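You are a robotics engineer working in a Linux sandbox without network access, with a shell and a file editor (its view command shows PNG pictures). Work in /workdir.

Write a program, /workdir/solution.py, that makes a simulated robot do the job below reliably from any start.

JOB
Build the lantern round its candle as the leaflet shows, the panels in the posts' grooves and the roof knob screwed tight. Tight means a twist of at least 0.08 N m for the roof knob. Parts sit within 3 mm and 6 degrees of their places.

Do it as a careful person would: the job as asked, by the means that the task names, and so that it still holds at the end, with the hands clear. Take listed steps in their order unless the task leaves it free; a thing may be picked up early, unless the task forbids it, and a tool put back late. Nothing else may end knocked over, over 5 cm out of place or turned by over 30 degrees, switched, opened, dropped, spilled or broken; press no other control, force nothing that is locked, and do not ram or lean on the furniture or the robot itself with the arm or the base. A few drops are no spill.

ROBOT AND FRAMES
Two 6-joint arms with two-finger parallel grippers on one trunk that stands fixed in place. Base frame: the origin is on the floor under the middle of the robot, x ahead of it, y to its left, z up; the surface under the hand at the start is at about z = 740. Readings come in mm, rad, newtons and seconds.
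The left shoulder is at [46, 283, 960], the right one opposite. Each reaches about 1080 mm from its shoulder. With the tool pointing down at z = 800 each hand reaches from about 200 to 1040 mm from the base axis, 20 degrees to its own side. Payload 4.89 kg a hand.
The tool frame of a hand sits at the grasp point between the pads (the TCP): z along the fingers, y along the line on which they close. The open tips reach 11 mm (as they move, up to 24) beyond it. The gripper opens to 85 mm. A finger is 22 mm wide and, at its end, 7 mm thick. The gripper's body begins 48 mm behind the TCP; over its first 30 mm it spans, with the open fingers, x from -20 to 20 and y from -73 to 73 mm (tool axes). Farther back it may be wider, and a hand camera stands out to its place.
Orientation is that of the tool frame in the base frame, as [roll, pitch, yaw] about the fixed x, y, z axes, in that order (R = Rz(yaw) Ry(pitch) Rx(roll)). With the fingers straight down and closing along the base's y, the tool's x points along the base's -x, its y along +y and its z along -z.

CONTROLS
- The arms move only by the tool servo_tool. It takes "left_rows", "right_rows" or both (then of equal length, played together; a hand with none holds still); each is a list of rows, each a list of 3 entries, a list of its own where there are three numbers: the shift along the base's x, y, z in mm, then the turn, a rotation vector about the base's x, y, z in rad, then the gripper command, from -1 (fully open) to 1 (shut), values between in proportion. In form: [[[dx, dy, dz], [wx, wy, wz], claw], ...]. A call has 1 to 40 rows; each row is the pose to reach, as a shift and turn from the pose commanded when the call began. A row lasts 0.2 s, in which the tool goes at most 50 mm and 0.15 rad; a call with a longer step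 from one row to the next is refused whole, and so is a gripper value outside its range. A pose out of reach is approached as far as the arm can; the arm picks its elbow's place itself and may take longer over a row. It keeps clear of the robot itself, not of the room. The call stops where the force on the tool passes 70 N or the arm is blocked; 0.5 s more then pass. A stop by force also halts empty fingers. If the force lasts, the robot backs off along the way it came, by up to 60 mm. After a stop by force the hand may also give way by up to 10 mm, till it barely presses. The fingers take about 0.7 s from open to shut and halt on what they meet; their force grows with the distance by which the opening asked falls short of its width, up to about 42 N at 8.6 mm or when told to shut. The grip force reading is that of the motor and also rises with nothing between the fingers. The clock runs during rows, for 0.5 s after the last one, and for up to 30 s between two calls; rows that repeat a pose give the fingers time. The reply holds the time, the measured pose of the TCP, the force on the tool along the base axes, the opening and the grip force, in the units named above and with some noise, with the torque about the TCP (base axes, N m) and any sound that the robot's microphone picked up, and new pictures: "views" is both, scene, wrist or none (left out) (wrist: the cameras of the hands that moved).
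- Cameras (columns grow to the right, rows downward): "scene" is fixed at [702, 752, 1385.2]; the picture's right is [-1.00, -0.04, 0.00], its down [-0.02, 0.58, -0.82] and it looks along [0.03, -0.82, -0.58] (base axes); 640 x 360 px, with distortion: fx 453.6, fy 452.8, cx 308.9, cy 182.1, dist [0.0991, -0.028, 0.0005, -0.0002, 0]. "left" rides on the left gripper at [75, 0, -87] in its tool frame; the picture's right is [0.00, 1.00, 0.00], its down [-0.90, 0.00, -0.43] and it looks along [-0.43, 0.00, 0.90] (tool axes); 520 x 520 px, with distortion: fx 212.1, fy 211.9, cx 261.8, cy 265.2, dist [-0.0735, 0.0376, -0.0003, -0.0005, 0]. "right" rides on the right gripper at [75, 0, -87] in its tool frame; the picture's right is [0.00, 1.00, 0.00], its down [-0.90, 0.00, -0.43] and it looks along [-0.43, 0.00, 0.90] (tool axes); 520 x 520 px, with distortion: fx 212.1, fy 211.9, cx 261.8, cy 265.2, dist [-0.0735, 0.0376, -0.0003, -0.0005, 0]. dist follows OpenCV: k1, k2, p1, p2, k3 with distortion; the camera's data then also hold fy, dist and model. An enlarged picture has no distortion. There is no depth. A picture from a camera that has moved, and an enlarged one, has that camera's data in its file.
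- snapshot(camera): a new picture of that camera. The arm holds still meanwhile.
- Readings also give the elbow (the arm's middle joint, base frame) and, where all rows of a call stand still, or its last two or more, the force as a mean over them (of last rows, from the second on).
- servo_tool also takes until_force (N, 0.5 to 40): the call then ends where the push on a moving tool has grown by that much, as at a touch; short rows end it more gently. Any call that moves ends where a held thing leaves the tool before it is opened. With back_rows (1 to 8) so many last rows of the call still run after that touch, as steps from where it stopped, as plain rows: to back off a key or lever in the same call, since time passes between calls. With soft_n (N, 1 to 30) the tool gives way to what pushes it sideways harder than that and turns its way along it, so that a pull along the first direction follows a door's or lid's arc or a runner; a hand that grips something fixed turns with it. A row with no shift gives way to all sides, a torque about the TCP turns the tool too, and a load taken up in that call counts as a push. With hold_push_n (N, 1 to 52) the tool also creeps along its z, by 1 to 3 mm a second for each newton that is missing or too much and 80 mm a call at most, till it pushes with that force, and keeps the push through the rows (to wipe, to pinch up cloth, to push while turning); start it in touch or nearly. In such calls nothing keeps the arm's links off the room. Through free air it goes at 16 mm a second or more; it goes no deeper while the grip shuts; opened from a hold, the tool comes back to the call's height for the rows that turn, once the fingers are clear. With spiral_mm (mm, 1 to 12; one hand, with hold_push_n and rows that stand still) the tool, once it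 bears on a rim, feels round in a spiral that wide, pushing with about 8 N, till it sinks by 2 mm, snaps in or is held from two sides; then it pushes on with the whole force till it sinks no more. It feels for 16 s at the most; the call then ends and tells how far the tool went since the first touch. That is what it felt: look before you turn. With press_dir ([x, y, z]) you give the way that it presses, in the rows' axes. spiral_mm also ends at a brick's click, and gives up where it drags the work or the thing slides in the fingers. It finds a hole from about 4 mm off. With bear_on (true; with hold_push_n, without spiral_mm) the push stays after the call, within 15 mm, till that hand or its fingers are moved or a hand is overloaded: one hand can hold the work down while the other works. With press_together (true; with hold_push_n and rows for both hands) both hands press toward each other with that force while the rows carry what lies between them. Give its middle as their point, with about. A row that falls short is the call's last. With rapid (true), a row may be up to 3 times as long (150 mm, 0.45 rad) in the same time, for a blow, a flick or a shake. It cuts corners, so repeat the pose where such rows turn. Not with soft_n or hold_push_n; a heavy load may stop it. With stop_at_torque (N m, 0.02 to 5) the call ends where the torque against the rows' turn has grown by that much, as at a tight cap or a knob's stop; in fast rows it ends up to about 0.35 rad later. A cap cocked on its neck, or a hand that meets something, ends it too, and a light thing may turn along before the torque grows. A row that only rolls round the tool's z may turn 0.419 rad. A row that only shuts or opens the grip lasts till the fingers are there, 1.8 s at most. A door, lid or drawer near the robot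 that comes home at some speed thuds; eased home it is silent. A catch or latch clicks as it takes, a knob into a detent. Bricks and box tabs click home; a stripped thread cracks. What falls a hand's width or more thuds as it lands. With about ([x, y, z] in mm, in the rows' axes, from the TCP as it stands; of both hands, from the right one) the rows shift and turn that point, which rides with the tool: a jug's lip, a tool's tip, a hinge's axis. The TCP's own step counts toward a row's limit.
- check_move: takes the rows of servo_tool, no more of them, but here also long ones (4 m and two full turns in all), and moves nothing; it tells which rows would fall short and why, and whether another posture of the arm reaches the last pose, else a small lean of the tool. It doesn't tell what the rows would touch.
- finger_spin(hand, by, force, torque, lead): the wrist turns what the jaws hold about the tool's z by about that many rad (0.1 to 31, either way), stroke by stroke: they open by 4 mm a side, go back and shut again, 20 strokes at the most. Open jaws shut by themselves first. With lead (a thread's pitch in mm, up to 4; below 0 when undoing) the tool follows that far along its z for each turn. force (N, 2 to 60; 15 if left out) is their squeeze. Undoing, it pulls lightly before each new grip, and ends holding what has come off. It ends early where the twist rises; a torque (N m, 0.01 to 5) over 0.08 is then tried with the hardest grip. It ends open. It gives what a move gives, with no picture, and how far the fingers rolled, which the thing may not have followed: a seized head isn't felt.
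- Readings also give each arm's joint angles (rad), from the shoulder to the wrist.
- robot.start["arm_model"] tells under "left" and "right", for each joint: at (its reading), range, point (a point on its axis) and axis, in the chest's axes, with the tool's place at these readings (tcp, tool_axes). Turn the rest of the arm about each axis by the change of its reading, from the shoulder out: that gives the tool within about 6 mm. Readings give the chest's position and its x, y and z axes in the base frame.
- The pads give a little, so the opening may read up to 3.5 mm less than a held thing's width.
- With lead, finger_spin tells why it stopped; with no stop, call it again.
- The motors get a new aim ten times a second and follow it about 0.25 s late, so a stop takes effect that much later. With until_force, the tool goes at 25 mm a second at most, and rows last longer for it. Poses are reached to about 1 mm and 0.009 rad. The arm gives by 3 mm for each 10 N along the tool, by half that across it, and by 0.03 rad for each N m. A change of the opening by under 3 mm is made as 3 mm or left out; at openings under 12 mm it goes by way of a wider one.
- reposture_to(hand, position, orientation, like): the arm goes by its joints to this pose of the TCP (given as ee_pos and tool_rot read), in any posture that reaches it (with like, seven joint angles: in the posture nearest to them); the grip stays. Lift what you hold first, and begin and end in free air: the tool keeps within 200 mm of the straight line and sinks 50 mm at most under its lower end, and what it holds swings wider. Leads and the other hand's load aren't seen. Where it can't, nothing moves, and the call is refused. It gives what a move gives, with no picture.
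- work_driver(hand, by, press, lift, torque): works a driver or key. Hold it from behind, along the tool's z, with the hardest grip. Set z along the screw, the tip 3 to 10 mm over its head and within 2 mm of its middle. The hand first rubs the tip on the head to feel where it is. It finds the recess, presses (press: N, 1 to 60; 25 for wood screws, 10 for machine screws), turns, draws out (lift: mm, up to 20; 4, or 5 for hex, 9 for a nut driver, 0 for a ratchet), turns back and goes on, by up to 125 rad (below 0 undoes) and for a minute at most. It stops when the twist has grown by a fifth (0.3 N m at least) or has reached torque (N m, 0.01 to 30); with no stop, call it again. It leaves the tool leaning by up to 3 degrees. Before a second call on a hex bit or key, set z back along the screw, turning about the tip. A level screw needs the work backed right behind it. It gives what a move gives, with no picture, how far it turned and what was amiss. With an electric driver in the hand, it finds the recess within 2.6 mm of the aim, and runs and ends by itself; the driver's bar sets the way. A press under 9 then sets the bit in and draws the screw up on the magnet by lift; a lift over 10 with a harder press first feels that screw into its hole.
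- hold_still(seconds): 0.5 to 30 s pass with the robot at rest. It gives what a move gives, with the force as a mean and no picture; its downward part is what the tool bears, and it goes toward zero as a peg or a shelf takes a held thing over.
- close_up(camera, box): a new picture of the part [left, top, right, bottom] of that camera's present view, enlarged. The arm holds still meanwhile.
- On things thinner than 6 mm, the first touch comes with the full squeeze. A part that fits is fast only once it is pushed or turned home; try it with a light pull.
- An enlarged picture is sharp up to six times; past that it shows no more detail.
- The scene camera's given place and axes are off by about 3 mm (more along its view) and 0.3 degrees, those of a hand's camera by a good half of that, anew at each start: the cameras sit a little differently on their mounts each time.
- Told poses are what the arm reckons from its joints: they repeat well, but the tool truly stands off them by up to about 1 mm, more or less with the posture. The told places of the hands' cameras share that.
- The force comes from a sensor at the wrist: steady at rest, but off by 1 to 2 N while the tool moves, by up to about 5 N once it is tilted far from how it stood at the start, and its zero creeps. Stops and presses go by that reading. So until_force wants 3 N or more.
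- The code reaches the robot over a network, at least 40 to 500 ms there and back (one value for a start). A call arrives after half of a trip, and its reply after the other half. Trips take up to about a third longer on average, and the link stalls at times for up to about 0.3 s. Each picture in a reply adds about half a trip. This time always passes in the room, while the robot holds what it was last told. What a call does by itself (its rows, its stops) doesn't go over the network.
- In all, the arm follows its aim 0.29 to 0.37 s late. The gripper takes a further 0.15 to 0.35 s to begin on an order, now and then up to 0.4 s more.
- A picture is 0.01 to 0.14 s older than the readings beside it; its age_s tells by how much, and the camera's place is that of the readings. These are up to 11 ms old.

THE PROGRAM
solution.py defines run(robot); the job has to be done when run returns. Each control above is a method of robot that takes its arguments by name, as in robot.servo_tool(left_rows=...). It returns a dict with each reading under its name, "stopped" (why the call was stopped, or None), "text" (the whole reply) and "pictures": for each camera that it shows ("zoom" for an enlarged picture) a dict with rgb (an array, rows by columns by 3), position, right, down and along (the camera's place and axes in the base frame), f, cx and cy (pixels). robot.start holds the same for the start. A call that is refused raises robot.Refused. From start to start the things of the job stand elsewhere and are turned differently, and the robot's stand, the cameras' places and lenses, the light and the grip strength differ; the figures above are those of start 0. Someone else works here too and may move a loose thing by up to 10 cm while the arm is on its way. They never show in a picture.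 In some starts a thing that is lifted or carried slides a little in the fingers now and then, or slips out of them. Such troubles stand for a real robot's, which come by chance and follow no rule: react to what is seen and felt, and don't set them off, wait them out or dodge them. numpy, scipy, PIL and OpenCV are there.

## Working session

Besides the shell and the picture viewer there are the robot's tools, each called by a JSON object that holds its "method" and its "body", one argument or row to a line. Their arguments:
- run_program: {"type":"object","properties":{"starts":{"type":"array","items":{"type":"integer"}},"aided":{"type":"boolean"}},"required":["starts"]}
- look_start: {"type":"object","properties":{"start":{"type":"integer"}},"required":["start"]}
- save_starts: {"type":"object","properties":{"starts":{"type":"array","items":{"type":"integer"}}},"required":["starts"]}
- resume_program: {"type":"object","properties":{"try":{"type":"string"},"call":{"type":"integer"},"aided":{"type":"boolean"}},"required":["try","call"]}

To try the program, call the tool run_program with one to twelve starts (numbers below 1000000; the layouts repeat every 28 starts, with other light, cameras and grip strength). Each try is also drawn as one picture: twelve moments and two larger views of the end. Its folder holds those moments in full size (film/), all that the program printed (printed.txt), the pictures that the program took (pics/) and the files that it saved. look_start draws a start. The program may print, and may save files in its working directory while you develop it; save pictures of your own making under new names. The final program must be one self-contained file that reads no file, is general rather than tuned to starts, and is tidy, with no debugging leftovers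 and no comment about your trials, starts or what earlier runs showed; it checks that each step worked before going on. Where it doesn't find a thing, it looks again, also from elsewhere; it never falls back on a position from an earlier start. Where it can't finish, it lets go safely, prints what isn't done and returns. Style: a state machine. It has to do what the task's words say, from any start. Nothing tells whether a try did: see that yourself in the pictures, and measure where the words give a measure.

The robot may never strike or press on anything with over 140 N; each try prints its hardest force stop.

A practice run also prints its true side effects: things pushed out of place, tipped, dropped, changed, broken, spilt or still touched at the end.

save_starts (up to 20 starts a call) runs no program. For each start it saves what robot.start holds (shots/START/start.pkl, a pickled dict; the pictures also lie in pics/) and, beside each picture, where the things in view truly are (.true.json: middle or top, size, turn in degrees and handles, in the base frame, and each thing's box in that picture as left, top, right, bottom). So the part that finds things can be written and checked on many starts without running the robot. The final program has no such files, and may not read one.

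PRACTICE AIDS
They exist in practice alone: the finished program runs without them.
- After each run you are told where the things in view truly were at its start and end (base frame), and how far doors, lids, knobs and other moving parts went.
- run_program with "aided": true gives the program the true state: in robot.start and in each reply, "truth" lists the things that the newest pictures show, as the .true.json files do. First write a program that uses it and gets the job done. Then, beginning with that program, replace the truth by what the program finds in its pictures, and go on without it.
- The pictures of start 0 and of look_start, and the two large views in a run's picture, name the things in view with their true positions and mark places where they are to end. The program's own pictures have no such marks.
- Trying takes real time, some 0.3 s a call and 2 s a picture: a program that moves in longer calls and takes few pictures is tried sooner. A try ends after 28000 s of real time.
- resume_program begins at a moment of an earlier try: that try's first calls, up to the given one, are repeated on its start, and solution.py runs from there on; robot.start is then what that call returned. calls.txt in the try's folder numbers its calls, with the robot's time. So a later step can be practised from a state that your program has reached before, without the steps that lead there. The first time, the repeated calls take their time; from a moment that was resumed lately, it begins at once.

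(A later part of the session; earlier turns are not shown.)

```bash
cd /workdir && cat src/d_vision.py src/e_arm.py
```

```text
# ---------------------------------------------------------------------------------------------
# Seeing: shapes are fitted to the edges in the hand cameras' pictures.
# ---------------------------------------------------------------------------------------------

def camera_pose(picture):
    told = np.eye(4)
    told[:3, :3] = Rotation.from_matrix(np.c_[picture["right"], picture["down"], picture["along"]]).as_matrix()
    told[:3, 3] = picture["position"]
    return told


def lookup(image, pixels):
    """The image's values at these pixels (any shape ending in 2)."""
    flat = pixels.reshape(-1, 2).astype(np.float32)
    padded = np.resize(flat, (-(-len(flat) // 512), 512, 2))
    values = cv2.remap(image, padded, None, cv2.INTER_LINEAR, borderMode=cv2.BORDER_REPLICATE)
    return values.reshape(padded.shape[0] * 512, -1)[:len(flat)].reshape(pixels.shape[:-1] + (-1,))


def edge_field(image, blur):
    """Each pixel's edge as strength * (cos, sin) of twice its normal's angle; soft shadows count little."""
    def tensor(sigma):
        smooth = cv2.GaussianBlur(image, (0, 0), sigma)
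        dx, dy = (cv2.Sobel(smooth, cv2.CV_32F, *order) / 8 for order in ((1, 0), (0, 1)))
        return (dx * dx).sum(axis=2), (dy * dy).sum(axis=2), (dx * dy).sum(axis=2)

    xx, yy, xy = tensor(0.9)
    wide = tensor(2.7)
    sharp = np.maximum(np.sqrt(xx + yy) - np.sqrt(wide[0] + wide[1]) - 0.3, 0)
    field = np.dstack([xx - yy, 2 * xy]) * (sharp / (sharp + 2.0) / (xx + yy + 1e-6))[..., None]
    return cv2.GaussianBlur(field, (0, 0), blur) * max(1.0, math.hypot(blur, 1.2) / 1.2) if blur > 0.3 else field


class View:
    """An enlarged (hence undistorted) picture, its camera and the things that may stand in the way."""

    def __init__(self, picture, tool, mount, blockers):
        self.rgb = np.asarray(picture["rgb"], np.float32)
        self.image = cv2.GaussianBlur(16 * np.sqrt(self.rgb + 8), (0, 0), 0.7)
        self.f, self.centre = picture["f"], vec(picture["cx"], picture["cy"])
        self.tool, self.camera, self.blockers = tool, tool @ mount, blockers

    def project(self, points):
        local = carry(inverse(self.camera), points)
        depth = np.maximum(local[..., 2], 1.0)
        return self.centre + self.f * local[..., :2] / depth[..., None], depth

    def inside(self, pixels, border=3):
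        return ((pixels > border) & (pixels < vec(*self.rgb.shape[1::-1]) - 1 - border)).all(axis=-1)

    def sees(self, points, others=()):
        seen = self.inside(self.project(points)[0])
        seen[seen] = in_sight(place_of(self.camera), points[seen], self.blockers + list(others))
        return seen

    def trace(self, shape, where, others=()):
        """The visible edge points of a shape: their places, pixels, picture normals and mm per pixel."""
        eye = carry(inverse(where), place_of(self.camera))
        points, tangents = shape.outline(eye)
        free = ~shape.hides(eye, points)
        points, tangents = carry(where, points[free]), tangents[free] @ where[:3, :3].T
        pixels, depth = self.project(points)
        along = self.project(points + tangents)[0] - pixels
        keep = self.sees(points, others) & (length(along) * depth / self.f > 0.12)
        return points[keep], pixels[keep], unit(along[keep, ::-1] * (-1, 1)), depth[keep] / self.f

    def slopes(self, points, normals):
        """How many pixels edge points move along their normals for a mm along each base axis."""
        pixels = self.project(points)[0]
        return np.stack([((self.project(points + 0.1 * axis)[0] - pixels) * normals).sum(axis=1) * 10
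                         for axis in (X, Y, Z)], axis=1)

    def peaks(self, pixels, normals, reach, count=4):
        """The strongest edges along each normal: their offsets in pixels and strengths from 0 to 1."""
        steps = np.arange(-reach - 2, reach + 3)
        across = normals[:, ::-1] * (-1, 1)
        grid = pixels[:, None] + steps[:, None] * normals[:, None]
        profile = sum(lookup(self.image, grid + k * across[:, None]) for k in (-2, -0.7, 0.7, 2)) / 4
        slope = length(profile[:, 2:] - profile[:, :-2]) / 2
        left, middle, right = slope[:, :-2], slope[:, 1:-1], slope[:, 2:]
        offsets = steps[2:-2] + 0.5 * (left - right) / np.minimum(left - 2 * middle + right, -1e-6)
        nearby = cv2.dilate(slope.astype(np.float32), np.ones((1, 7), np.uint8))[:, 1:-1]
        strength = np.where((middle > left) & (middle >= right) & (middle > 0.4 * nearby), middle, 0)
        best = np.argsort(-strength, axis=1)[:, :count]
        strength = np.maximum(np.take_along_axis(strength, best, axis=1) - 1.0, 0)
        return np.clip(np.take_along_axis(offsets, best, axis=1), -reach, reach), strength / (strength + 2.5)


def nudged(where, twist, pivot):
    return shifted(turned(where, twist[3:], pivot), twist[:3])


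def match(views, shape, where, others, reach, pivot):
    """Edge candidates for a shape: how each point moves with a twist about the pivot, offsets, strengths."""
    rows, offsets, strengths, grains = [np.zeros((0, 6))], [np.zeros((0, 4))], [np.zeros((0, 4))], [np.zeros(0)]
    for view in views:
        points, pixels, normals, grain = view.trace(shape, where, others)
        if len(points):
            found, strength = view.peaks(pixels, normals, int(np.clip(reach / np.median(grain), 4, 60)))
            slopes = view.slopes(points, normals) * grain[:, None]
            rows.append(np.c_[slopes, np.cross(points - pivot, slopes)])
            offsets.append(found * grain[:, None])
            strengths.append(strength)
            grains.append(grain)
    return np.vstack(rows), np.vstack(offsets), np.vstack(strengths), np.concatenate(grains)


def importance(rows):
    """Weights for edge points, given how they move with a twist: one counts more if it tells what no other does."""
    rows = rows * (1, 1, 1, 0.02, 0.02, 0.02)
    leverage = (rows * np.linalg.solve(rows.T @ rows + 0.3 * np.eye(6), rows.T).T).sum(axis=1)
    return 0.4 / max(len(rows), 1) + 0.6 * leverage / max(leverage.sum(), 1e-9)


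def support(views, shape, where, others=()):
    """The share of a shape's visible edges that the pictures bear out."""
    rows, offsets, strengths, grain = match(views, shape, where, others, 1.0, carry(where, shape.middle))
    near = np.abs(offsets) < np.maximum(1.3 * grain, 0.35)[:, None]
    return importance(rows) @ np.minimum((strengths * near).max(axis=1, initial=0) * 3, 1)


def refine(views, shape, guess, freedom, others=(), reach=2.0, pivot=None, start=None):
    """Fits a pose to the edges near it. The freedom's columns are the twists expected of the guess."""
    pivot = carry(guess, shape.middle) if pivot is None else pivot
    amount = np.zeros(freedom.shape[1]) if start is None else start.copy()
    for window in (reach, reach / 2, reach / 4, 0.0):
        rows, offsets, strengths, grain = match(views, shape, nudged(guess, freedom @ amount, pivot), others,
                                                1.5 * window + 0.8, pivot + (freedom @ amount)[:3])
        rows, step = rows @ freedom, np.zeros_like(amount)
        for width in window * vec(0.7, 0.6, 0.5, 0.4, 0.35):
            sigma = np.maximum(width, np.maximum(0.8 * grain, 0.15))
            weights = strengths * np.exp(-0.5 * ((offsets - (rows @ step)[:, None]) / sigma[:, None]) ** 2)
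            weights *= (shape.spacing / 8 / np.maximum(0.5 * grain, 0.15) ** 2 / (weights.sum(axis=1) + 0.15))[:, None]
            normal = rows.T @ (weights.sum(axis=1)[:, None] * rows) + np.eye(len(amount))
            step = np.linalg.solve(normal, rows.T @ (weights * offsets).sum(axis=1) - amount)
        amount += step
    return nudged(guess, freedom @ amount, pivot)


def freedoms(shift=(0, 0, 0), turn=(0, 0, 0), axes=np.eye(3)):
    """Expected errors along and about three axes (the columns of axes), as twists."""
    columns = [np.r_[axis * size, 0, 0, 0] for axis, size in zip(axes.T, shift) if size]
    columns += [np.r_[0, 0, 0, axis * size] for axis, size in zip(axes.T, turn) if size]
    return np.array(columns).T


def locate(views, shape, guess, freedom, others=(), pivot=None):
    """Searches up to twice the freedom around a guess; gives the best pose and its support."""
    pivot = carry(guess, shape.middle) if pivot is None else pivot
    traces = [(view,) + view.trace(shape, guess, others) for view in views]
    traces = [trace for trace in traces if len(trace[1]) > 5]
    if not traces:
        return guess, 0.0
    points = np.vstack([trace[1] for trace in traces])
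    travel = vec(*[np.sqrt(((twist[:3] + np.cross(twist[3:], points - pivot)) ** 2).sum(axis=1).mean())
                   for twist in freedom.T])
    stride = 0.7
    while np.prod(2 * np.floor(2 * travel / stride) + 1) > 4000:
        stride *= 1.1
    amounts = vec(*itertools.product(*[np.arange(-(2 * t // stride), 2 * t // stride + 1) * stride / max(t, 1e-9)
                                       for t in travel]))
    twists = amounts @ freedom.T
    turns = Rotation.from_rotvec(twists[:, 3:]).as_matrix()
    scores = -0.004 * (amounts ** 2).sum(axis=1)
    for view, points, _, normals, grain in traces:
        slopes = view.slopes(points, normals) * grain[:, None]
        weights = importance(np.c_[slopes, np.cross(points - pivot, slopes)])
        pick = np.searchsorted(weights.cumsum(), np.linspace(0.002, 0.998, 150) * weights.sum())
        pixels = view.project((points[pick] - pivot) @ turns.transpose(0, 2, 1) + pivot + twists[:, None, :3])[0]
        field = lookup(edge_field(view.image, 0.4 * stride / np.median(grain)), pixels)
        nx, ny = normals[pick].T
        agreement = (field[..., 0] * (nx * nx - ny * ny) + field[..., 1] * 2 * nx * ny) * view.inside(pixels)
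        scores += np.clip(agreement, -0.2, 0.8).mean(axis=1) / len(traces)
    best = guess, -1.0
    for _ in range(3):
        top = np.argmax(scores)
        if scores[top] > -np.inf:
            found = refine(views, shape, guess, freedom, others, max(1.2, stride), pivot, amounts[top])
            best = max(best, (found, support(views, shape, found, others)), key=lambda fit: fit[1])
            scores[length((amounts - amounts[top]) * travel) < 1.8 * stride] = -np.inf
    return best


def fit(views, shape, guess, choices, others=(), pivot=None):
    """Tries freedoms from the narrowest on; each has a handicap by which its support has to be better."""
    best, bar = (guess, 0.0), -1.0
    for handicap, freedom in choices:
        if bar + handicap < 1:
            where, share = locate(views, shape, guess, freedom, others, pivot)
            if share - handicap > bar:
                best, bar = (where, share), share - handicap
    return best


def scan(view, shape, stance, turn, cell=2.0):
    """Poses of a shape in one stance, anywhere in a picture, the likeliest first."""
    eyes = carry(inverse(stance), place_of(stance) + circle(100, 500, 4))
    points, tangents = shape.outline(eyes.mean(axis=0))
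    keep = np.all([~shape.hides(eye, points) for eye in eyes], axis=0) & (np.abs(tangents @ stance[2, :3]) < 0.1)
    points, tangents = points[keep] @ stance[:3, :3].T, tangents[keep] @ stance[:3, :3].T
    xs, ys = (place_of(view.camera)[k] + np.arange(-half, half, cell / 2) for k, half in ((0, 400), (1, 560)))
    floor = np.dstack([*np.meshgrid(xs, ys, indexing="ij"), np.full((len(xs), len(ys)), stance[2, 3])])
    levels, fields = points[:, 2].round(), {}
    for level in np.unique(levels):
        if (levels == level).mean() > 0.08:
            field = edge_field(lookup(view.image, view.project(floor + level * Z)[0]), 1.6)[::2, ::2]
            coarse = floor[::8, ::8] + level * Z
            seen = cv2.erode(view.sees(coarse.reshape(-1, 3)).reshape(coarse.shape[:2]).astype(np.float32), None)
            fields[level] = field * cv2.resize(seen, field.shape[1::-1])[..., None]
    radius = length(points[:, :2]).max()
    half = int(radius / cell) + 2
    best, yaws = np.zeros((len(xs) // 2, len(ys) // 2), np.float32), 0.0
    for yaw in np.linspace(-turn / 2, turn / 2, math.ceil(turn * radius / 3.5) + 1):
        cells = (carry(pose(turn=yaw * Z), points)[:, :2] / cell).round().astype(int) + half
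        phase = (tangents @ (1, 1j, 0) * np.exp(1j * yaw)) ** 2
        score = 0.0
        for (level, field), (channel, weight) in itertools.product(fields.items(), enumerate((phase.real, -phase.imag))):
            kernel = np.zeros((2 * half + 1,) * 2, np.float32)
            np.add.at(kernel, tuple(cells[levels == level].T), weight[levels == level] / len(points))
            score += cv2.filter2D(field[..., channel], -1, kernel, borderType=cv2.BORDER_CONSTANT)
        best, yaws = np.maximum(best, score), np.where(score > best, yaw, yaws)
    peaks = np.argwhere((best == cv2.dilate(best, np.ones((7, 7), np.uint8))) & (best > 0.35 * best.max()))
    return [pose(floor[2 * i, 2 * j], yaws[i, j] * Z) @ shifted(stance, -place_of(stance))
            for i, j in sorted(peaks, key=lambda peak: -best[tuple(peak)])]


# ---------------------------------------------------------------------------------------------
# The arms
# ---------------------------------------------------------------------------------------------

OPEN = 85.0
CAMERA_MOUNT = pose((75, 0, -87), -25.47 * DEG * Y) @ pose(turn=QUARTER * Z)
UPPER_ARM, FOREARM, WRIST_OFFSET, WRIST_LINK, HAND_LENGTH = 425.0, 392.2, 133.5, 100.0, 242.0


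class Hand:
    """One arm with its gripper and camera."""

    def __init__(self, robot, side):
        self.robot, self.side, self.sign = robot, side, 1 if side == "left" else -1
        self.lens = robot.start["pictures"][side]
        self.shoulder = vec(*robot.start["chest position"]) + robot.start["arm_model"][side]["point"][0]
        self.home = tool_pose((460, 330 * self.sign, 1080))
        self.mount = CAMERA_MOUNT       # how the camera truly sits on the gripper
        self.offset = np.zeros(3)       # brings this arm's reckoning in line with the bench's height
        self.calibrated = False
        self.claw = -1.0
        self.load, self.grip = None, None       # the thing held, and its pose in the tool frame
        self.read(robot.start)
        self.aim = self.told
        self.drift = place_of(camera_pose(self.lens) @ inverse(CAMERA_MOUNT)) - place_of(self.told)

    def read(self, reply):
        def reading(name):
            return np.array(reply[f"{self.side}_{name}"], float)

        self.told = pose(reading("ee_pos"), Rotation.from_euler("xyz", reading("tool_rot")).as_rotvec())
        self.width = float(reading("grip_width"))
        self.stopped = reply["stopped"]
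        if self.load:
            self.load.where = self.tool @ self.grip

    @property
    def tool(self):
        return shifted(self.told, self.drift + self.offset)

    @property
    def aimed(self):
        """Where the tool is bound for: the arm lands on it in small steps, now short and now over."""
        return shifted(self.aim, self.drift + self.offset)

    def posture(self, tools):
        """For tool poses: what is left of the reach (mm), the wrist's roll, and balls along the arm."""
        along = tools[:, :3, 2]
        wrist = place_of(tools) - HAND_LENGTH * along - self.shoulder
        swing = np.arctan2(wrist[:, 1], wrist[:, 0])
        swing += self.sign * np.arcsin(WRIST_OFFSET / np.maximum(length(wrist[:, :2]), WRIST_OFFSET))
        out = np.c_[np.cos(swing), np.sin(swing), 0 * swing]
        across = np.cross(Z, out)
        link = unit(np.cross(along, across))
        corner = wrist - WRIST_LINK * link
        end = corner + self.sign * WRIST_OFFSET * across
        span = length(end)
        roll = np.arctan2((tools[:, :3, 1] * link).sum(axis=1), -(tools[:, :3, 0] * link).sum(axis=1))
        slack = np.min([UPPER_ARM + FOREARM - span, span - 250, 200 * (2.9 - np.abs(roll)),
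                        400 * (0.93 - np.abs((along * across).sum(axis=1)))], axis=0)
        bend = np.arccos(np.clip((span ** 2 + UPPER_ARM ** 2 - FOREARM ** 2) / (2 * span * UPPER_ARM), -1, 1))
        rise = np.arcsin(end[:, 2] / span) + bend
        elbow = UPPER_ARM * (np.cos(rise)[:, None] * out + np.sin(rise)[:, None] * Z)
        centres = [corner, (corner + wrist) / 2, (corner + end) / 2] + [end + k / 4 * (elbow - end) for k in range(5)]
        return slack, roll, np.stack(centres, axis=1) + self.shoulder, vec(46, 44, 44, 44, 44, 44, 46, 58)

    def shift(self, shift, turn=(0, 0, 0), step=40.0, **options):
        """Moves straight on from the pose now commanded."""
        shift, turn = np.asarray(shift, float), np.asarray(turn, float)
        count = min(39, math.ceil(max(length(shift) / step, length(turn) / min(0.14, step / 150), 1)))
        rows = [[(shift * k / count).tolist(), (turn * k / count).tolist(), self.claw]
                for k in [*range(1, count + 1), count]]
        self.read(self.robot.servo_tool(**{self.side + "_rows": rows}, **options))
        aim = shifted(turned(self.aim, turn, place_of(self.aim)), shift)
        miss, twist = place_of(self.told) - place_of(aim), turn_between(aim, self.told)
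        twist *= 1.0 if length(twist) > 0.8 * DEG else 0.25 * turn.any()
        self.aim = shifted(turned(aim, twist, place_of(aim)), miss * np.where(np.abs(miss) > 1.0, 1.0, 0.25))
        if self.load and (self.width < self.load.kind.width - 5 or "left the tool" in str(self.stopped)):
            name, self.load = self.load.kind.name, None
            raise Trouble(f"the {name} has left the fingers")

    def move(self, goal, **options):
        self.shift(place_of(goal) - place_of(self.aimed), turn_between(self.aim, goal), **options)

    def jaws(self, width):
        claw = float(np.clip(1 - 2 * width / OPEN, -1, 1))
        if claw != self.claw:
            self.claw = claw
            self.shift((0, 0, 0))

    def feel(self, drop, step, force=4.0):
        """Goes down until something is touched; tells whether it was."""
        self.shift(-drop * Z, step=step, until_force=force)
        return bool(self.stopped)

    def settle(self, goal, point):
        """Brings the load to a pose, minding above all this point of it."""
        turn = turn_between(self.load.where, goal)
        if length(turn) > 0.45 * DEG:
            self.shift(place_of(goal @ inverse(self.grip) - self.aimed), turn, 10.0)
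        shift = carry(goal, point) - carry(self.load.where, point) - place_of(self.aimed - self.tool)
        if length(shift) > 0.15:
            self.shift(shift, step=10.0)

    def spin(self, angle, torque):
        """Screws on what is between the fingers; tells whether the torque was reached."""
        reply = self.robot.finger_spin(hand=self.side, by=angle, force=20, torque=torque, lead=math.copysign(1, angle))
        self.read(reply)
        self.aim, self.claw = self.told, 1 - 2 * self.width / OPEN
        return "torque asked for" in reply["text"]

    def sees(self, tool, points, others):
        """Which points the camera would have in sight with the tool at this pose."""
        local = carry(inverse(tool @ self.mount), points)
        own = [(gripper_shape(round(self.width)), tool)] + ([(self.load.shape, tool @ self.grip)] if self.load else [])
        return (np.abs(local[:, :2]).max(axis=1) < 1.1 * local[:, 2]) & in_sight(place_of(tool @ self.mount), points, own + others)

    def look(self, points, margin=5.0):
        """An enlarged picture that takes in these points."""
        local = carry(inverse(self.tool @ self.mount), np.reshape(points, (-1, 3)))
        depth = np.maximum(local[:, 2:], 20.0)
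        flat = np.r_[(local[:, :2] - margin) / depth, (local[:, :2] + margin) / depth].clip(-1.3, 1.3)
        pixels = vec(self.lens["cx"], self.lens["cy"]) + self.lens["f"] * flat
        size = self.lens["rgb"].shape[0]
        half = np.clip(np.ptp(pixels, axis=0).max() / 2, size / 12, size / 2)
        middle = np.clip((pixels.min(axis=0) + pixels.max(axis=0)) / 2, half, size - half)
        corners = [int(round(v)) for v in np.r_[middle - half, middle + half]]
        picture = self.robot.close_up(camera=self.side, box=corners)["pictures"]["zoom"]
        tool = camera_pose(picture) @ inverse(CAMERA_MOUNT)
        self.drift += 0.5 * (place_of(tool) - place_of(self.told) - self.drift)
        tool = shifted(tool, self.offset)
        return View(picture, tool, self.mount, [(gripper_shape(round(self.width)), tool)])

    def aiming(self, tool, point, distance):
        """A tool pose, shifted so that the camera has a point before it, just clear of the fingers."""
        return shifted(tool, point - carry(tool @ self.mount, distance * vec(0, -0.1, 1)))
```

```bash
cd /workdir && cat src/f_ways.py src/g_bench.py; cat dev/dbg.py
```

```text
# ---------------------------------------------------------------------------------------------
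# Finding ways and grips
# ---------------------------------------------------------------------------------------------

MARGIN = 30.0          # a gap smaller than this begins to cost
BARRED = 1000.0        # the cost from which a pose is out of the question


def price(gaps, margin=MARGIN):
    return 12 * (np.clip(margin - gaps, 0, margin) / margin) ** 3 + np.where(gaps < 0.5, BARRED * (1.5 - gaps), 0)


def risk(hand, tools, obstacles, width=None, load=None):
    """The cost, per mm of way, of each tool pose; the load is a shape with its pose in the tool frame."""
    slack, roll, centres, radii = hand.posture(tools)
    balls = gripper_balls(hand.width if width is None else width)
    if load or hand.load:
        shape, grip = load or (hand.load.shape, hand.grip)
        balls = np.r_[balls, np.c_[carry(grip, shape.skin), np.zeros(len(shape.skin))]]
    centres = np.concatenate([balls[:, :3] @ tools[:, :3, :3].transpose(0, 2, 1) + place_of(tools)[:, None], centres], 1)
    radii = np.r_[balls[:, 3], radii]
    low, high = centres.min(axis=0) - radii[:, None] - MARGIN, centres.max(axis=0) + radii[:, None] + MARGIN
    cost = price(slack + 2, 23.0) + 2 * np.maximum(np.abs(roll) - 1.7, 0) ** 2 + 0.05 * roll ** 2
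    for shape, where in obstacles:
        corners = carry(where, shape.corners)
        near = ((low < corners.max(axis=0)) & (high > corners.min(axis=0))).all(axis=1)
        if near.any():
            cost += price(shape.gap(carry(inverse(where), centres[:, near]), radii[near], MARGIN).min(axis=1))
    return cost


def distance(start, end):
    return length(place_of(end) - place_of(start)) + 120 * length(turn_between(start, end))


def stopovers(hand, start, goal):
    """Poses by way of which a route may go."""
    nodes = [shifted(end, way * far) for end in (start, goal) for far in (25, 60, 110, 170, 230)
             for way in (Z, -end[:3, 2])[:1 + (end[2, 2] > -0.99)]]
    a, b = place_of(start), place_of(goal)
    stances = [start, goal, tool_pose((0, 0, 0), 0, 15 * DEG)]
    for share, back, height in itertools.product((0, 0.5, 1), (0, 90, 200), (-50, 30, 110)):
        at = a + share * (b - a)
        at[2] = max(a[2], b[2], 1000) + height
        at -= back * unit((at - hand.shoulder) * (1, 1, 0))
        nodes += [shifted(stance, at - place_of(stance)) for stance in stances]
    return np.array(nodes)


def route(hand, goal, obstacles):
    """The cheapest chain of straight moves to a pose, each with its highest risk."""
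    nodes = np.r_[[hand.aimed, goal], stopovers(hand, hand.aimed, goal)]
    risks = risk(hand, nodes, obstacles)
    limit = max(BARRED, 1.2 * risks[0])
    if risks[1] >= BARRED:
        raise NoWay(f"the {hand.side} hand has no room where it is to go")
    nodes = nodes[risks < limit]
    spans = distance(nodes[:, None].repeat(len(nodes), 1).reshape(-1, 4, 4),
                     np.tile(nodes, (len(nodes), 1, 1))).reshape(len(nodes), -1)
    toll = 120 + 8 * np.minimum(risks[risks < limit], 12)
    costs, tried = spans + toll, {}
    for _ in range(600):
        total, before = dijkstra(costs, indices=0, return_predecessors=True)
        if not np.isfinite(total[1]):
            break
        chain = [1]
        while chain[0] != 0:
            chain.insert(0, before[chain[0]])
        hops = list(zip(chain, chain[1:]))
        if all(hop in tried for hop in hops):
            return [(nodes[j], tried[i, j]) for i, j in hops]
        for i, j in set(hops) - set(tried):
            count = math.ceil(spans[i, j] / 8) + 1
            along = risk(hand, between(nodes[i], nodes[j], (np.arange(count) + 0.5) / count), obstacles)
            barred = along >= np.where(np.arange(count) < 3 * (i == 0), limit, BARRED)
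            costs[i, j] += np.inf if barred.any() else np.minimum(along, 30).mean() * spans[i, j]
            tried[i, j] = along.max()
    raise NoWay(f"the {hand.side} hand finds no way")


def raised(hand, tools, height):
    """Tool poses moved up; at the end of the reach, also tipped just enough to stay within it."""
    poses = shifted(tools, height * Z).reshape(-1, 4, 4)
    axes = np.cross(unit((place_of(poses) - hand.shoulder) * (1, 1, 0)), Z)
    for _ in range(int(height // 8)):
        short = hand.posture(poses)[0] < 5
        poses[:, :3, :3] = Rotation.from_rotvec(axes * DEG * short[:, None]).as_matrix() @ poses[:, :3, :3]
    return poses.reshape(tools.shape)


def grip_costs(hand, kind, where, obstacles, lift):
    """What each grip costs on a thing at this pose: open round it, open above it, and lifting it."""
    tools = (where @ kind.grips).reshape(-1, 4, 4)
    costs = risk(hand, tools, obstacles, kind.opening) + risk(hand, raised(hand, tools, lift), obstacles, kind.width)
    for share in 0.4, 1.0:
        costs += risk(hand, raised(hand, tools, share * kind.rise), obstacles + [(kind.shape, where)], kind.opening)
    return 6 * costs.reshape(kind.grips.shape[:2])


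@dataclasses.dataclass(order=True)
class Plan:
    """How a part is carried over. Its two grips are alike but for a turn that leaves the part the same."""

    cost: float
    hand: Hand = dataclasses.field(compare=False)
    part: Thing = dataclasses.field(compare=False)
    tip: np.ndarray = dataclasses.field(compare=False)
    hold: int = dataclasses.field(compare=False)
    pick_grip: np.ndarray = dataclasses.field(compare=False)
    place_grip: np.ndarray = dataclasses.field(compare=False)


def best_plan(hand, part, tip, pick_costs, place_costs):
    totals = pick_costs.min(axis=1) + place_costs.min(axis=1)
    hold = np.argmin(totals)
    pick_grip, place_grip = (part.kind.grips[hold, np.argmin(costs[hold])] for costs in (pick_costs, place_costs))
    return Plan(totals[hold], hand, part, tip, hold, pick_grip, place_grip)


# ---------------------------------------------------------------------------------------------
# The bench: what stands where, and the hands' moves and looks among it
# ---------------------------------------------------------------------------------------------

SURE = 0.5             # the share of its edges from which a thing counts as seen
IDLE_HAND = Shape([box((-110, -90, -330), (125, 90, 25))])
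TABLE = Shape([box((-1000, -1000, -100), (1000, 1000, 0))])

# Kept out of, as seen from the board's middle: the leaflet's stand behind it and the wall to its right.
LEAFLET_FOOT = vec((235, -350, -9), (195, -220, -9), (195, 260, -9))
SURROUNDINGS = [Shape([np.r_[LEAFLET_FOOT, LEAFLET_FOOT + (156, 0, 220), LEAFLET_FOOT + (300, 0, 0)]]),
                Shape([box((-900, -800, -100), (900, -615, 900))])]


class Bench:
    def __init__(self, robot):
        self.hands = [Hand(robot, "left"), Hand(robot, "right")]
        self.things, self.lost = [], []
        self.room = [(TABLE, pose(BENCH_TOP * Z))]
        self.board = None
        self.steps = leaflet()
        self.seats = [seat for step in self.steps for seat in step]

    @property
    def base(self):
        return self.seats[0].thing

    @property
    def built(self):
        return [seat.thing for seat in self.seats if seat.thing]

    def shapes(self, *without):
        return [(thing.shape, thing.where) for thing in self.things if thing not in without]

    @property
    def known(self):
        """The shapes of the things that are not lost."""
        return self.shapes(*self.lost, *self.built * (self.base in self.lost))

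    @property
    def lantern(self):
        """All that is built so far, as one body."""
        return Kind("lantern", merged([(part.shape, inverse(self.base.where) @ part.where) for part in self.built]), 4)

    def obstacles(self, hand):
        return self.room + self.shapes(hand.load) + [(IDLE_HAND, other.tool) for other in self.hands if other is not hand]

    def marks(self, seat):
        return np.vstack([carry(bearer.thing.where @ inverse(bearer.where), points) for bearer, points in seat.marks])

    def goal(self, seat):
        """Where a part belongs, given how the things that bear it truly stand."""
        planned = carry(self.base.where, np.vstack([points for _, points in seat.marks]))
        return planar_fit(planned, self.marks(seat)) @ self.base.where @ seat.where

    def home(self, seat):
        return shifted(self.goal(seat), -seat.thread * Z)

    def at_seat(self, seat, part):
        """Whether a part is in or right over a seat."""
        return length(place_of(part.where - self.goal(seat))[:2]) < 20

    def in_place(self, seat, part):
        error = inverse(self.home(seat)) @ part.where
        twist = 0.0 if part.kind.sides == ROUND else wrap(yaw_of(error), 2 * math.pi / part.kind.sides)
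        return length(place_of(error)) < 2.8 and max(abs(twist), tilt_of(error)) < 5 * DEG

    # Moving

    def travel(self, hand, goal):
        if distance(hand.aimed, goal) > 1.0:
            for stopover, highest in route(hand, goal, self.obstacles(hand)):
                hand.move(stopover, step=40.0 if highest < 2 else 20.0)
                if hand.stopped or distance(hand.tool, stopover) > 10:
                    raise Trouble(f"the {hand.side} hand was held up on its way")

    def take_up(self, hand):
        """Makes this the working hand."""
        for other in self.hands:
            if other is not hand:
                self.travel(other, other.home)
        if self.base and not hand.calibrated:
            self.calibrate(hand)

    def face(self, hand, points, liked, floor=BENCH_TOP, subjects=()):
        """Takes the hand, above a given height, to a pose near the liked one that shows the points well."""
        centre = points.mean(axis=0)
        shifts = vec((0, 0, 0), (60, 0, 0), (-60, 0, 0), (0, 70, 0), (0, -70, 0), (0, 0, 50), (0, 0, 110), (0, 0, -40))
        tools = np.array([shifted(turned(turned(liked, lean * DEG * liked[:3, 1], centre), yaw * DEG * Z, centre), shift)
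                          for yaw in (0, 25, -25, 55, -55, 90, -90) for lean in (0, 12, -12, -25) for shift in shifts])
        risks = risk(hand, tools, self.obstacles(hand) + [(TABLE, pose((floor - MARGIN / 2) * Z))])
        costs = 30 * risks + distance(liked, tools)
        others, best = self.shapes(hand.load, *subjects), (30 * BARRED, None)
        for tool, cost in zip(tools[np.argsort(costs)], np.sort(costs)):
            if cost < best[0]:
                cost += 500 * (1 - hand.sees(tool, points, others).mean())
                best = min(best, (cost, tool), key=lambda choice: choice[0])
        if best[1] is None:
            raise NoWay(f"the {hand.side} hand finds no place to look from")
        self.travel(hand, best[1])

    # Measuring

    def rests(self, kind, guess):
        """How a thing may rest near a guess: level as a rule, but a round one may hang over the board's edge."""
        if kind.sides != ROUND or guess[2, 3] > BOARD_TOP + 10:
            return [guess]
        level = pose(carry(guess, kind.shape.middle) * (1, 1, 0) + BOARD_TOP * Z, yaw_of(guess) * Z)
        at, radius = place_of(inverse(self.board) @ level)[:2], kind.shape.high[0]
        over, axis = max(zip(np.abs(at) - BOARD.shape.high[:2], range(2)))
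        rests = [level] if over < 8 else []
        if -8 < over < radius:
            out, beyond = self.board[:3, axis] * np.sign(at[axis]), max(over - 2, 0)
            tilt = math.asin(9 / (radius + beyond))
            foot = shifted(level, -(kind.shape.middle[2] * out + beyond * Z) * math.sin(tilt))
            rests.append(tipped(foot, tilt * np.cross(Z, out)))
        if over > radius - 8:
            rests.append(shifted(level, (BENCH_TOP - BOARD_TOP) * Z))
        return rests

    def fit_resting(self, view, kind, guess, spread, others):
        """The best-borne-out pose of a thing at rest near a guess, with its support."""
        yaw = 0.0 if kind.sides == ROUND else min(0.05, spread / length(kind.shape.high[:2]))
        fits = []
        for rest in self.rests(kind, guess):
            sway = 0.025 * (tilt_of(rest) > 3 * DEG)
            freedom = freedoms((spread, spread, 25 * sway if self.base else 2.0), (sway, sway, yaw))
            fits.append(locate([view], kind.shape, rest, freedom, others))
        return max(fits, key=lambda found: found[1] - 0.15 * tilt_of(found[0]))

    def fit_grooves(self, view, where, others):
        """Turns a standing post so that its grooves lie as the picture shows them."""
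        tops = [locate([view], POST_TOP, where @ turn, freedoms((1, 1, 0), (0, 0, 0.03)), others)
                for turn in quarters(pose())]
        return max(enumerate(tops), key=lambda top: top[1][1] - 0.04 * bool(top[0]))

    def measure(self, view, thing, spread):
        """Fits a resting thing anew; tells whether the picture bears it out."""
        where, share = self.fit_resting(view, thing.kind, thing.where, spread, self.shapes(thing))
        if share > SURE and thing.kind is POST and thing not in self.built:
            where = where @ pose(turn=self.fit_grooves(view, where, self.shapes(thing))[0] * QUARTER * Z)
        if share > SURE:
            thing.where = where
        return share > SURE

    def measure_lantern(self, view, spread, pivot=None):
        freedom = freedoms((spread, spread, 0), (0, 0, spread / 150))
        where, share = locate([view], self.lantern.shape, self.base.where, freedom, self.shapes(*self.built), pivot)
        if share > 0.7 * SURE:
            self.move_lantern(where)
        return share > 0.7 * SURE

    def move_lantern(self, where):
        motion = where @ inverse(self.base.where)
        for thing in self.built:
            thing.where = motion @ thing.where

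    def measure_load(self, hand, view, sway=0.004):
        """Finds how the load sits in the fingers: as it was, slid down, or swung round."""
        guess = view.tool @ hand.grip
        across = unit(view.tool[:3, 1] * (1, 1, 0))
        axes = np.c_[np.cross(across, Z), across, Z]
        turning = hand.load.kind is not KNOB        # a ball shows no tilt, and has no leverage to take one
        choices = [(0.0, freedoms((0.5, 0.5, 0.3), turning * vec(sway, sway, sway), axes)),
                   (0.035, freedoms((0.7, 0.4, 4), turning * vec(0.003, 0.015, 0.01), axes)),
                   (0.16, freedoms((3, 0.4, 8), turning * vec(0.003, 0.1, 0.01), axes))]
        where, share = fit([view], hand.load.shape, guess, choices, self.shapes(hand.load), carry(view.tool, 12 * Z))
        if share < 0.7 * SURE:
            raise Trouble(f"the {hand.load.kind.name} cannot be made out in the fingers")
        hand.grip = inverse(view.tool) @ where
        hand.load.where = hand.tool @ hand.grip

    def calibrate(self, hand):
        """Works out, from four views of the base, how the camera sits on its gripper."""
        top = self.base.where @ pose(30 * Z)
        outline = carry(top, square(82, 0))
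        sightings = []
        for yaw, lean in (0, -15), (0, 15), (-90 * hand.sign, 0), (80 * hand.sign, -30):
< truncated lines 300-336 >
...view.sees(carry(where, kind.shape.skin + Z), others).mean()
        return where, share * min(1.0, seen / 0.4)

    def confirm(self, hand, kind, guess):
        return self.judge(hand.look(carry(guess, kind.shape.corners), 12), kind, guess)

    def find(self, hand, view, kind, sure):
        """The best-borne-out pose of a thing of this kind that the picture shows, or None."""
        turn = {ROUND: 0.0, 2: math.pi}.get(kind.sides, QUARTER)
        guesses = (guess for guess in scan(view, kind.shape, pose(BOARD_TOP * Z), turn) if self.vacant(kind, guess))
        fits = sorted((self.judge(view, kind, guess) for guess in itertools.islice(guesses, 5)), key=lambda f: -f[1])
        best = None, sure
        for guess, share in fits[:3]:
            if share > sure - 0.1 and best[1] < 0.78:
                best = max(best, self.confirm(hand, kind, guess), key=lambda f: f[1])
        return best[0]

    def wanted(self, kind):
        return kind.count - sum(thing.kind is kind and thing not in self.lost for thing in self.things)

    def lose(self, thing):
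        """Counts a thing as lost; a rack and the parts in it are lost together."""
        kinds = next((pair for pair in RACKS.items() if thing.kind in pair), [thing.kind])
        spared = self.lost + self.built[1:] + [hand.load for hand in self.hands]
        self.lost += [other for other in self.things if other.kind in kinds and other not in spared]

    def note(self, kind, where):
        """Enters a thing that was found; the nearest lost one of its kind is taken to be it."""
        missing = [thing for thing in self.lost if thing.kind is kind]
        if not missing:
            self.things.append(Thing(kind, where))
            return
        thing = min(missing, key=lambda thing: length(place_of(thing.where - where)))
        self.lost.remove(thing)
        if thing is self.base:
            self.move_lantern(where)
        else:
            thing.where = where

    def taken(self, kind, where, *without):
        return any(thing.kind is kind and length(place_of(thing.where - where)) < 10
                   for thing in self.things if thing not in without)

    def sought(self, kind):
        """A thing as it is looked for: the base with what is built on it, a rack with the parts in it."""
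        if kind is BASE:
            return self.lantern
        racks = [thing for thing in self.things if thing.kind is kind]
        stock = [(PLAIN_POST if inmate is POST else inmate.shape, at) for inmate, at in kind.slots
                 if not racks or self.taken(inmate, racks[0].where @ at)]
        return Kind(kind.name, merged([(kind.shape, pose())] + stock), kind.sides) if stock else kind

    def search(self, hand, view, sure):
        """Looks through a wide picture for all that is wanted: in the racks, where it last was, then anywhere."""
        for kind in filter(self.wanted, KIT):
            if kind in RACKS and self.wanted(RACKS[kind]):
                continue
            sought = self.sought(kind)
            slots = [rack.where @ at for rack in self.things for inmate, at in rack.kind.slots if inmate is kind]
            slots.sort(key=lambda at: length(place_of(at - view.camera)))
            for slot in slots + [thing.where for thing in self.lost if thing.kind is kind]:
                if self.wanted(kind) and not self.taken(kind, slot, *self.lost):
                    if view.sees(carry(slot, sought.shape.skin)).mean() > 0.6:
                        where, share = self.confirm(hand, sought, slot)
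                        if share > sure - 0.1:
                            self.note(kind, where)
            while self.wanted(kind) and (where := self.find(hand, view, sought, sure)) is not None:
                self.note(kind, where)

    def find_board(self):
        """Finds the base, and the board that it stands on, from high over the bench."""
        for y in -200, 200, -420, 0:
            hand = self.hands[y <= 0]
            self.take_up(hand)
            self.travel(hand, tool_pose((800, y, 1085)))
            view = hand.look(box((560, y - 500, BOARD_TOP), (1030, y + 500, BOARD_TOP)))
            base = self.find(hand, view, BASE, 0.65)
            if base is not None:
                guesses = [guess for guess in scan(view, BOARD.shape, pose(BOARD_TOP * Z), 20 * DEG)
                           if (np.abs(place_of(guess - base)) < (100, 300, 10)).all()]
                fits = [locate([view], BOARD.shape, guess, freedoms((3, 3, 0), (0, 0, 0.01)), [(BASE.shape, base)])
                        for guess in guesses[:4]]
                board, share = max(fits, key=lambda f: f[1], default=(None, 0.0))
                if share > SURE:
                    self.board, self.seats[0].thing = board, Thing(BASE, shifted(base, (BOARD_TOP - base[2, 3]) * Z))
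                    self.things += [Thing(BOARD, board), self.base]
                    self.room += [(shape, board) for shape in SURROUNDINGS]
                    return self.take_up(hand)
        raise Trouble("the base is nowhere to be seen")

    def stations(self):
        """Places to look from, each with its hand: over what was lost, over the board's halves, then slantwise."""
        for thing in {thing.kind: thing for thing in self.lost}.values():
            if self.wanted(thing.kind):
                x, y, _ = place_of(inverse(self.board) @ thing.where)
                yield self.hands[int(y < 60)], (np.clip(x, -60, 30), y), 170, None
        for hand in self.hands:
            yield hand, (-10, 235 * hand.sign), 230, None
        for (x, y, yaw, lean), hand in itertools.product(
                ((80, 330, 60, -10), (-120, 300, -50, -10), (60, 110, -60, 0), (-120, 110, 40, -20)), self.hands):
            yield hand, (x, y * hand.sign), 180, tool_pose(Z, yaw * hand.sign * DEG, lean * DEG)

    def survey(self):
        """Looks the board over, from ever new places, until everything is found."""
        for number, (hand, (x, y), half, slant) in enumerate(self.stations()):
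            if not any(self.wanted(kind) for kind in KIT):
                return
            hand = next((holder for holder in self.hands if holder.load), hand)
            self.take_up(hand)
            middle = carry(self.board, (x, y, 0))
            liked = tool_pose(middle + (25, 0, 336)) if slant is None else hand.aiming(slant, middle, 380)
            with contextlib.suppress(NoWay):
                self.face(hand, middle[None], liked, BOARD_TOP + 200, self.things)
                self.search(hand, hand.look(middle + square(half, 0)), 0.72 - 0.012 * number)

    def check(self, hand, *without):
        """Takes a wide picture; a loose thing that should show in it but does not counts as lost."""
        view = hand.look(carry(hand.tool @ hand.mount, square(1000, 100)))
        for thing in self.things:
            if thing.kind is not BOARD and thing not in (*self.built[1:], *self.lost, *without):
                others = self.shapes(thing, *self.built * (thing is self.base))
                if view.sees(carry(thing.where, thing.shape.skin + Z), others).mean() > 0.55:
                    if support([view], thing.shape, thing.where, self.shapes(thing)) < SURE:
                        closer = hand.look(thing.corners, 12)
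                        if not (self.measure_lantern(closer, 3.0) if thing is self.base else self.measure(closer, thing, 3.0)):
                            self.lose(thing)


# ---- development hooks ----
import pickle, time, traceback, sys
np.set_printoptions(precision=2,suppress=True,linewidth=200)
NPIC=[0]; NCALL=[0]; NOW=[0.0]; T0=time.time()
def fmt(T): return f'{place_of(T)} y{yaw_of(T)/DEG:.1f} t{(T[:2,2]/DEG).round(1)}'
def tp(T):
    y=T[:3,1]; yaw=math.atan2(-y[0],y[1]); R=pose(turn=-yaw*Z)@T
    return f'{place_of(T).round(1)} yaw {yaw/DEG:.0f} lean {math.atan2(R[0,2],-R[2,2])/DEG:.0f}'
def keep(v,name,width=85): pickle.dump((v.rgb.astype('u1'),v.camera,v.f,v.centre,v.tool,width),open(name+'.pkl','wb'))
TRUTH=[None]
NAMES={'lantern base':BASE,'top frame':FRAME,'lantern roof':ROOF,'candle dish':DISH,'pillar candle':CANDLE,'cupola dome':DOME,'roof knob':KNOB,'corner post':POST,'crossed panel':PANEL}
SEEN={}
def true_report(bench):
    T=TRUTH[0]; TRUTH[0]=None
    if not T: return
    T=T['things'] if isinstance(T,dict) else T
    for t in T:
        k=NAMES.get(t['name']); mine=[m for m in bench.things if m.kind is k]
        if not mine: continue
        m=min(mine,key=lambda m:length(carry(m.where,m.shape.middle)-t['centre'])); d=vec(*t['centre'])-carry(m.where,m.shape.middle)
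        dy=0 if k.sides==ROUND else wrap(t['yaw']*DEG-yaw_of(m.where),QUARTER)/DEG
        if any(h.load is m for h in bench.hands) or length(d)>1.6 or abs(dy)>1.6 or abs(t['tilt']-tilt_of(m.where)/DEG)>1.5:
            key=(id(m),tuple(t['centre']),t['tilt'],tuple(d.round()))
            if key not in SEEN: print(f"        TRUE {k.name} {t['centre']} yaw {t['yaw']} tilt {t['tilt']} | off {d.round(1)} {dy:.1f} mine tilt {tilt_of(m.where)/DEG:.1f}")
            SEEN[key]=1
class Counting:
    def __init__(s,robot): s.r=robot; s.start=robot.start; s.Refused=robot.Refused
    def __getattr__(s,name):
        def call(**k):
            NCALL[0]+=1; reply=getattr(s.r,name)(**k); NOW[0]=reply.get('time_s',NOW[0]); TRUTH[0]=reply.get('truth') or TRUTH[0]; return reply
        return call
_read=Hand.read
def read(self,reply):
    _read(self,reply); self.force=vec(*reply[self.side+'_wrist_force']); self.torque=vec(*reply[self.side+'_ft_torque']); self.squeeze=reply[self.side+'_finger_force']
    extra=[l for l in reply['text'].split('\n') if l and not l.startswith(('left_','right_','time_s','chest','left joints','right joints','stops so')) and 'changed by as much as was asked' not in l]
    if extra: print('      >>',NOW[0],extra)
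Hand.read=read
LAST=[None]
def flush(bench):
    if LAST[0] is None: return
    v,n,width=LAST[0]; LAST[0]=None; true_report(bench)
    im=cv2.resize(v.rgb.astype('u1'),None,fx=1.5,fy=1.5,interpolation=cv2.INTER_CUBIC)
    for k,t in enumerate(bench.things):
        if not v.inside(v.project(carry(t.where,t.shape.skin))[0]).any(): continue
        for u,w in v.trace(t.shape,t.where,bench.shapes(t))[1]: cv2.circle(im,(int((1.5*u+.25)*16),int((1.5*w+.25)*16)),11,[(0,255,0),(0,255,255),(255,255,0),(255,0,255)][k%4],-1,cv2.LINE_AA,4)
    cv2.imwrite(f'v{n:03d}.jpg',im[...,::-1],[1,88])
    pickle.dump((v.rgb.astype('u1'),v.camera,v.f,v.centre,v.tool,width,[(t.kind.name,t.where) for t in bench.things]),open(f'v{n:03d}.pkl','wb'))
BENCH=[None]
_look=Hand.look
def look(self,*a,**k):
    flush(BENCH[0]); v=_look(self,*a,**k); NPIC[0]+=1; LAST[0]=v,NPIC[0],self.width; v.n=NPIC[0]; return v
Hand.look=look
_shift=Hand.shift
def shift(self,sh,turn=(0,0,0),step=40.0,**o):
    flush(BENCH[0]); _shift(self,sh,turn,step,**o)
    if o and self.load is not None and sh[2]<0:
        b=BUILDER[0]; g=b.bench.goal(b.seat)
        print(f'      feel {-sh[2]:.1f} {"STOP" if self.stopped else "free"} rel {fmt(inverse(g)@self.load.where)} F{self.force} T{self.torque}')
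    elif o and self.stopped: print('      stop',tp(self.tool),self.force)
Hand.shift=shift
_locate=locate
def locate(views,shape,guess,freedom,others=(),pivot=None):
    w,s=_locate(views,shape,guess,freedom,others,pivot)
    name=next((k.name for k in KIT+(BOARD,) if k.shape is shape),'top' if shape is POST_TOP else 'lantern' if shape.high[0]>80 and shape.high[1]>80 else 'stocked').replace(' ','_'); c=carry(guess,shape.middle) if pivot is None else pivot
    print(f'    v{views[0].n:03d} {name} {s:.2f} n{freedom.shape[1]} d{carry(w@inverse(guess),c)-c} r{(turn_between(guess,w)/DEG).round(1)} at {fmt(w)}')
    return w,s
_cal=Bench.calibrate
def cal(self,hand):
    _cal(self,hand); d=inverse(CAMERA_MOUNT)@hand.mount; print('  calibrated',hand.side,place_of(d),turn_between(np.eye(4),d)/DEG,hand.offset,fmt(self.base.where))
Bench.calibrate=cal
BUILDER=[None]
def snapshot(b):
    B=b.bench; ix=lambda t: B.things.index(t) if t in B.things else None
    return dict(things=[(t.kind.name,t.where) for t in B.things],lost=[ix(t) for t in B.lost],board=B.board,seats=[ix(s.thing) for s in B.seats],
        hands=[dict({k:v for k,v in vars(h).items() if k not in('robot','load','lens')},load=ix(h.load),lens=dict(h.lens,rgb=np.zeros((520,0)))) for h in B.hands],
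        hand=B.hands.index(b.hand),seat=b.seat and B.seats.index(b.seat),part=ix(b.part),
        rest={k:v for k,v in vars(b).items() if k not in('robot','bench','hand','seat','part','plan','shunned') and not callable(v)},plan=b.plan and (b.plan.tip,b.plan.hold,b.plan.pick_grip,b.plan.place_grip),npic=NPIC[0],ncall=NCALL[0])
def restore(robot,d):
    hs=[]
    def init(self,robot,side):
        vars(self).update(d['hands'][side=='right']); self.robot=robot
    Hand.__init__=init
    b=Builder(robot); B=b.bench; kinds={k.name:k for k in KIT+(BOARD,)}
    B.things=[Thing(kinds[n],w) for n,w in d['things']]; th=lambda i: None if i is None else B.things[i]
    B.lost=[th(i) for i in d['lost']]; B.board=d['board']; B.room+=[(s,B.board) for s in SURROUNDINGS]
    for s,i in zip(B.seats,d['seats']): s.thing=th(i)
    for h in B.hands: h.load=th(h.load)
    b.hand=None if d['hand'] is None else B.hands[d['hand']]; b.seat=None if d['seat'] is None else B.seats[d['seat']]; b.part=th(d['part']); vars(b).update(d['rest'])
    if d.get('plan'): b.plan=Plan(0,b.hand,b.part,*d['plan'])
    NPIC[0]=d['npic']; NCALL[0]=d['ncall']
    return b
STATES=[n for n in ('begin','survey','choose','view_seat','sight','pick','bring','enter','lower','tighten','release','inspect','recover','park','give_up','put_back') if hasattr(Builder,n)]
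SNAPS={}; STOP_AT=None; RESUME=None
def traced(name,f):
    def state(self):
        flush(self.bench); SNAPS[NCALL[0]]=dict(snapshot(self),state=name) if NCALL[0] not in SNAPS else SNAPS[NCALL[0]]
        if STOP_AT and STOP_AT(self,name): return None
        head=f'[{NCALL[0]} t{NOW[0]:.0f} r{time.time()-T0:.0f}] {name}'
        if name=='view_seat': print('='*20,self.part.kind.name,self.hand.side,tp(self.part.where@self.plan.place_grip),'->',tp(self.bench.goal(self.seat)@self.plan.place_grip))
        print(head); return f(self)
    state.__name__=name
    return state
for n in STATES: setattr(Builder,n,traced(n,getattr(Builder,n)))
import builtins
LOG=[]
def print(*a,**k):
    LOG.append(' '.join(map(str,a)))
    if LOG[-1].startswith(('Trouble','END','Not done','Traceback','The lantern')): builtins.print(LOG[-1][:1500])
def run(robot):
    robot=Counting(robot)
    b=restore(robot,RESUME) if RESUME else Builder(robot)
    if RESUME: b.begin=getattr(b,RESUME['state'])
    BUILDER[0]=b; BENCH[0]=b.bench
    try: b.run()
    except Exception: print(traceback.format_exc())
    flush(b.bench); pickle.dump(SNAPS,open('snaps.pkl','wb'))
    print('END',NCALL[0],'calls',NPIC[0],'pics',f't{NOW[0]:.0f} r{time.time()-T0:.0f}','built',len(b.bench.built))
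    open('log.txt','w').write('\n'.join(LOG)+'\n')
```

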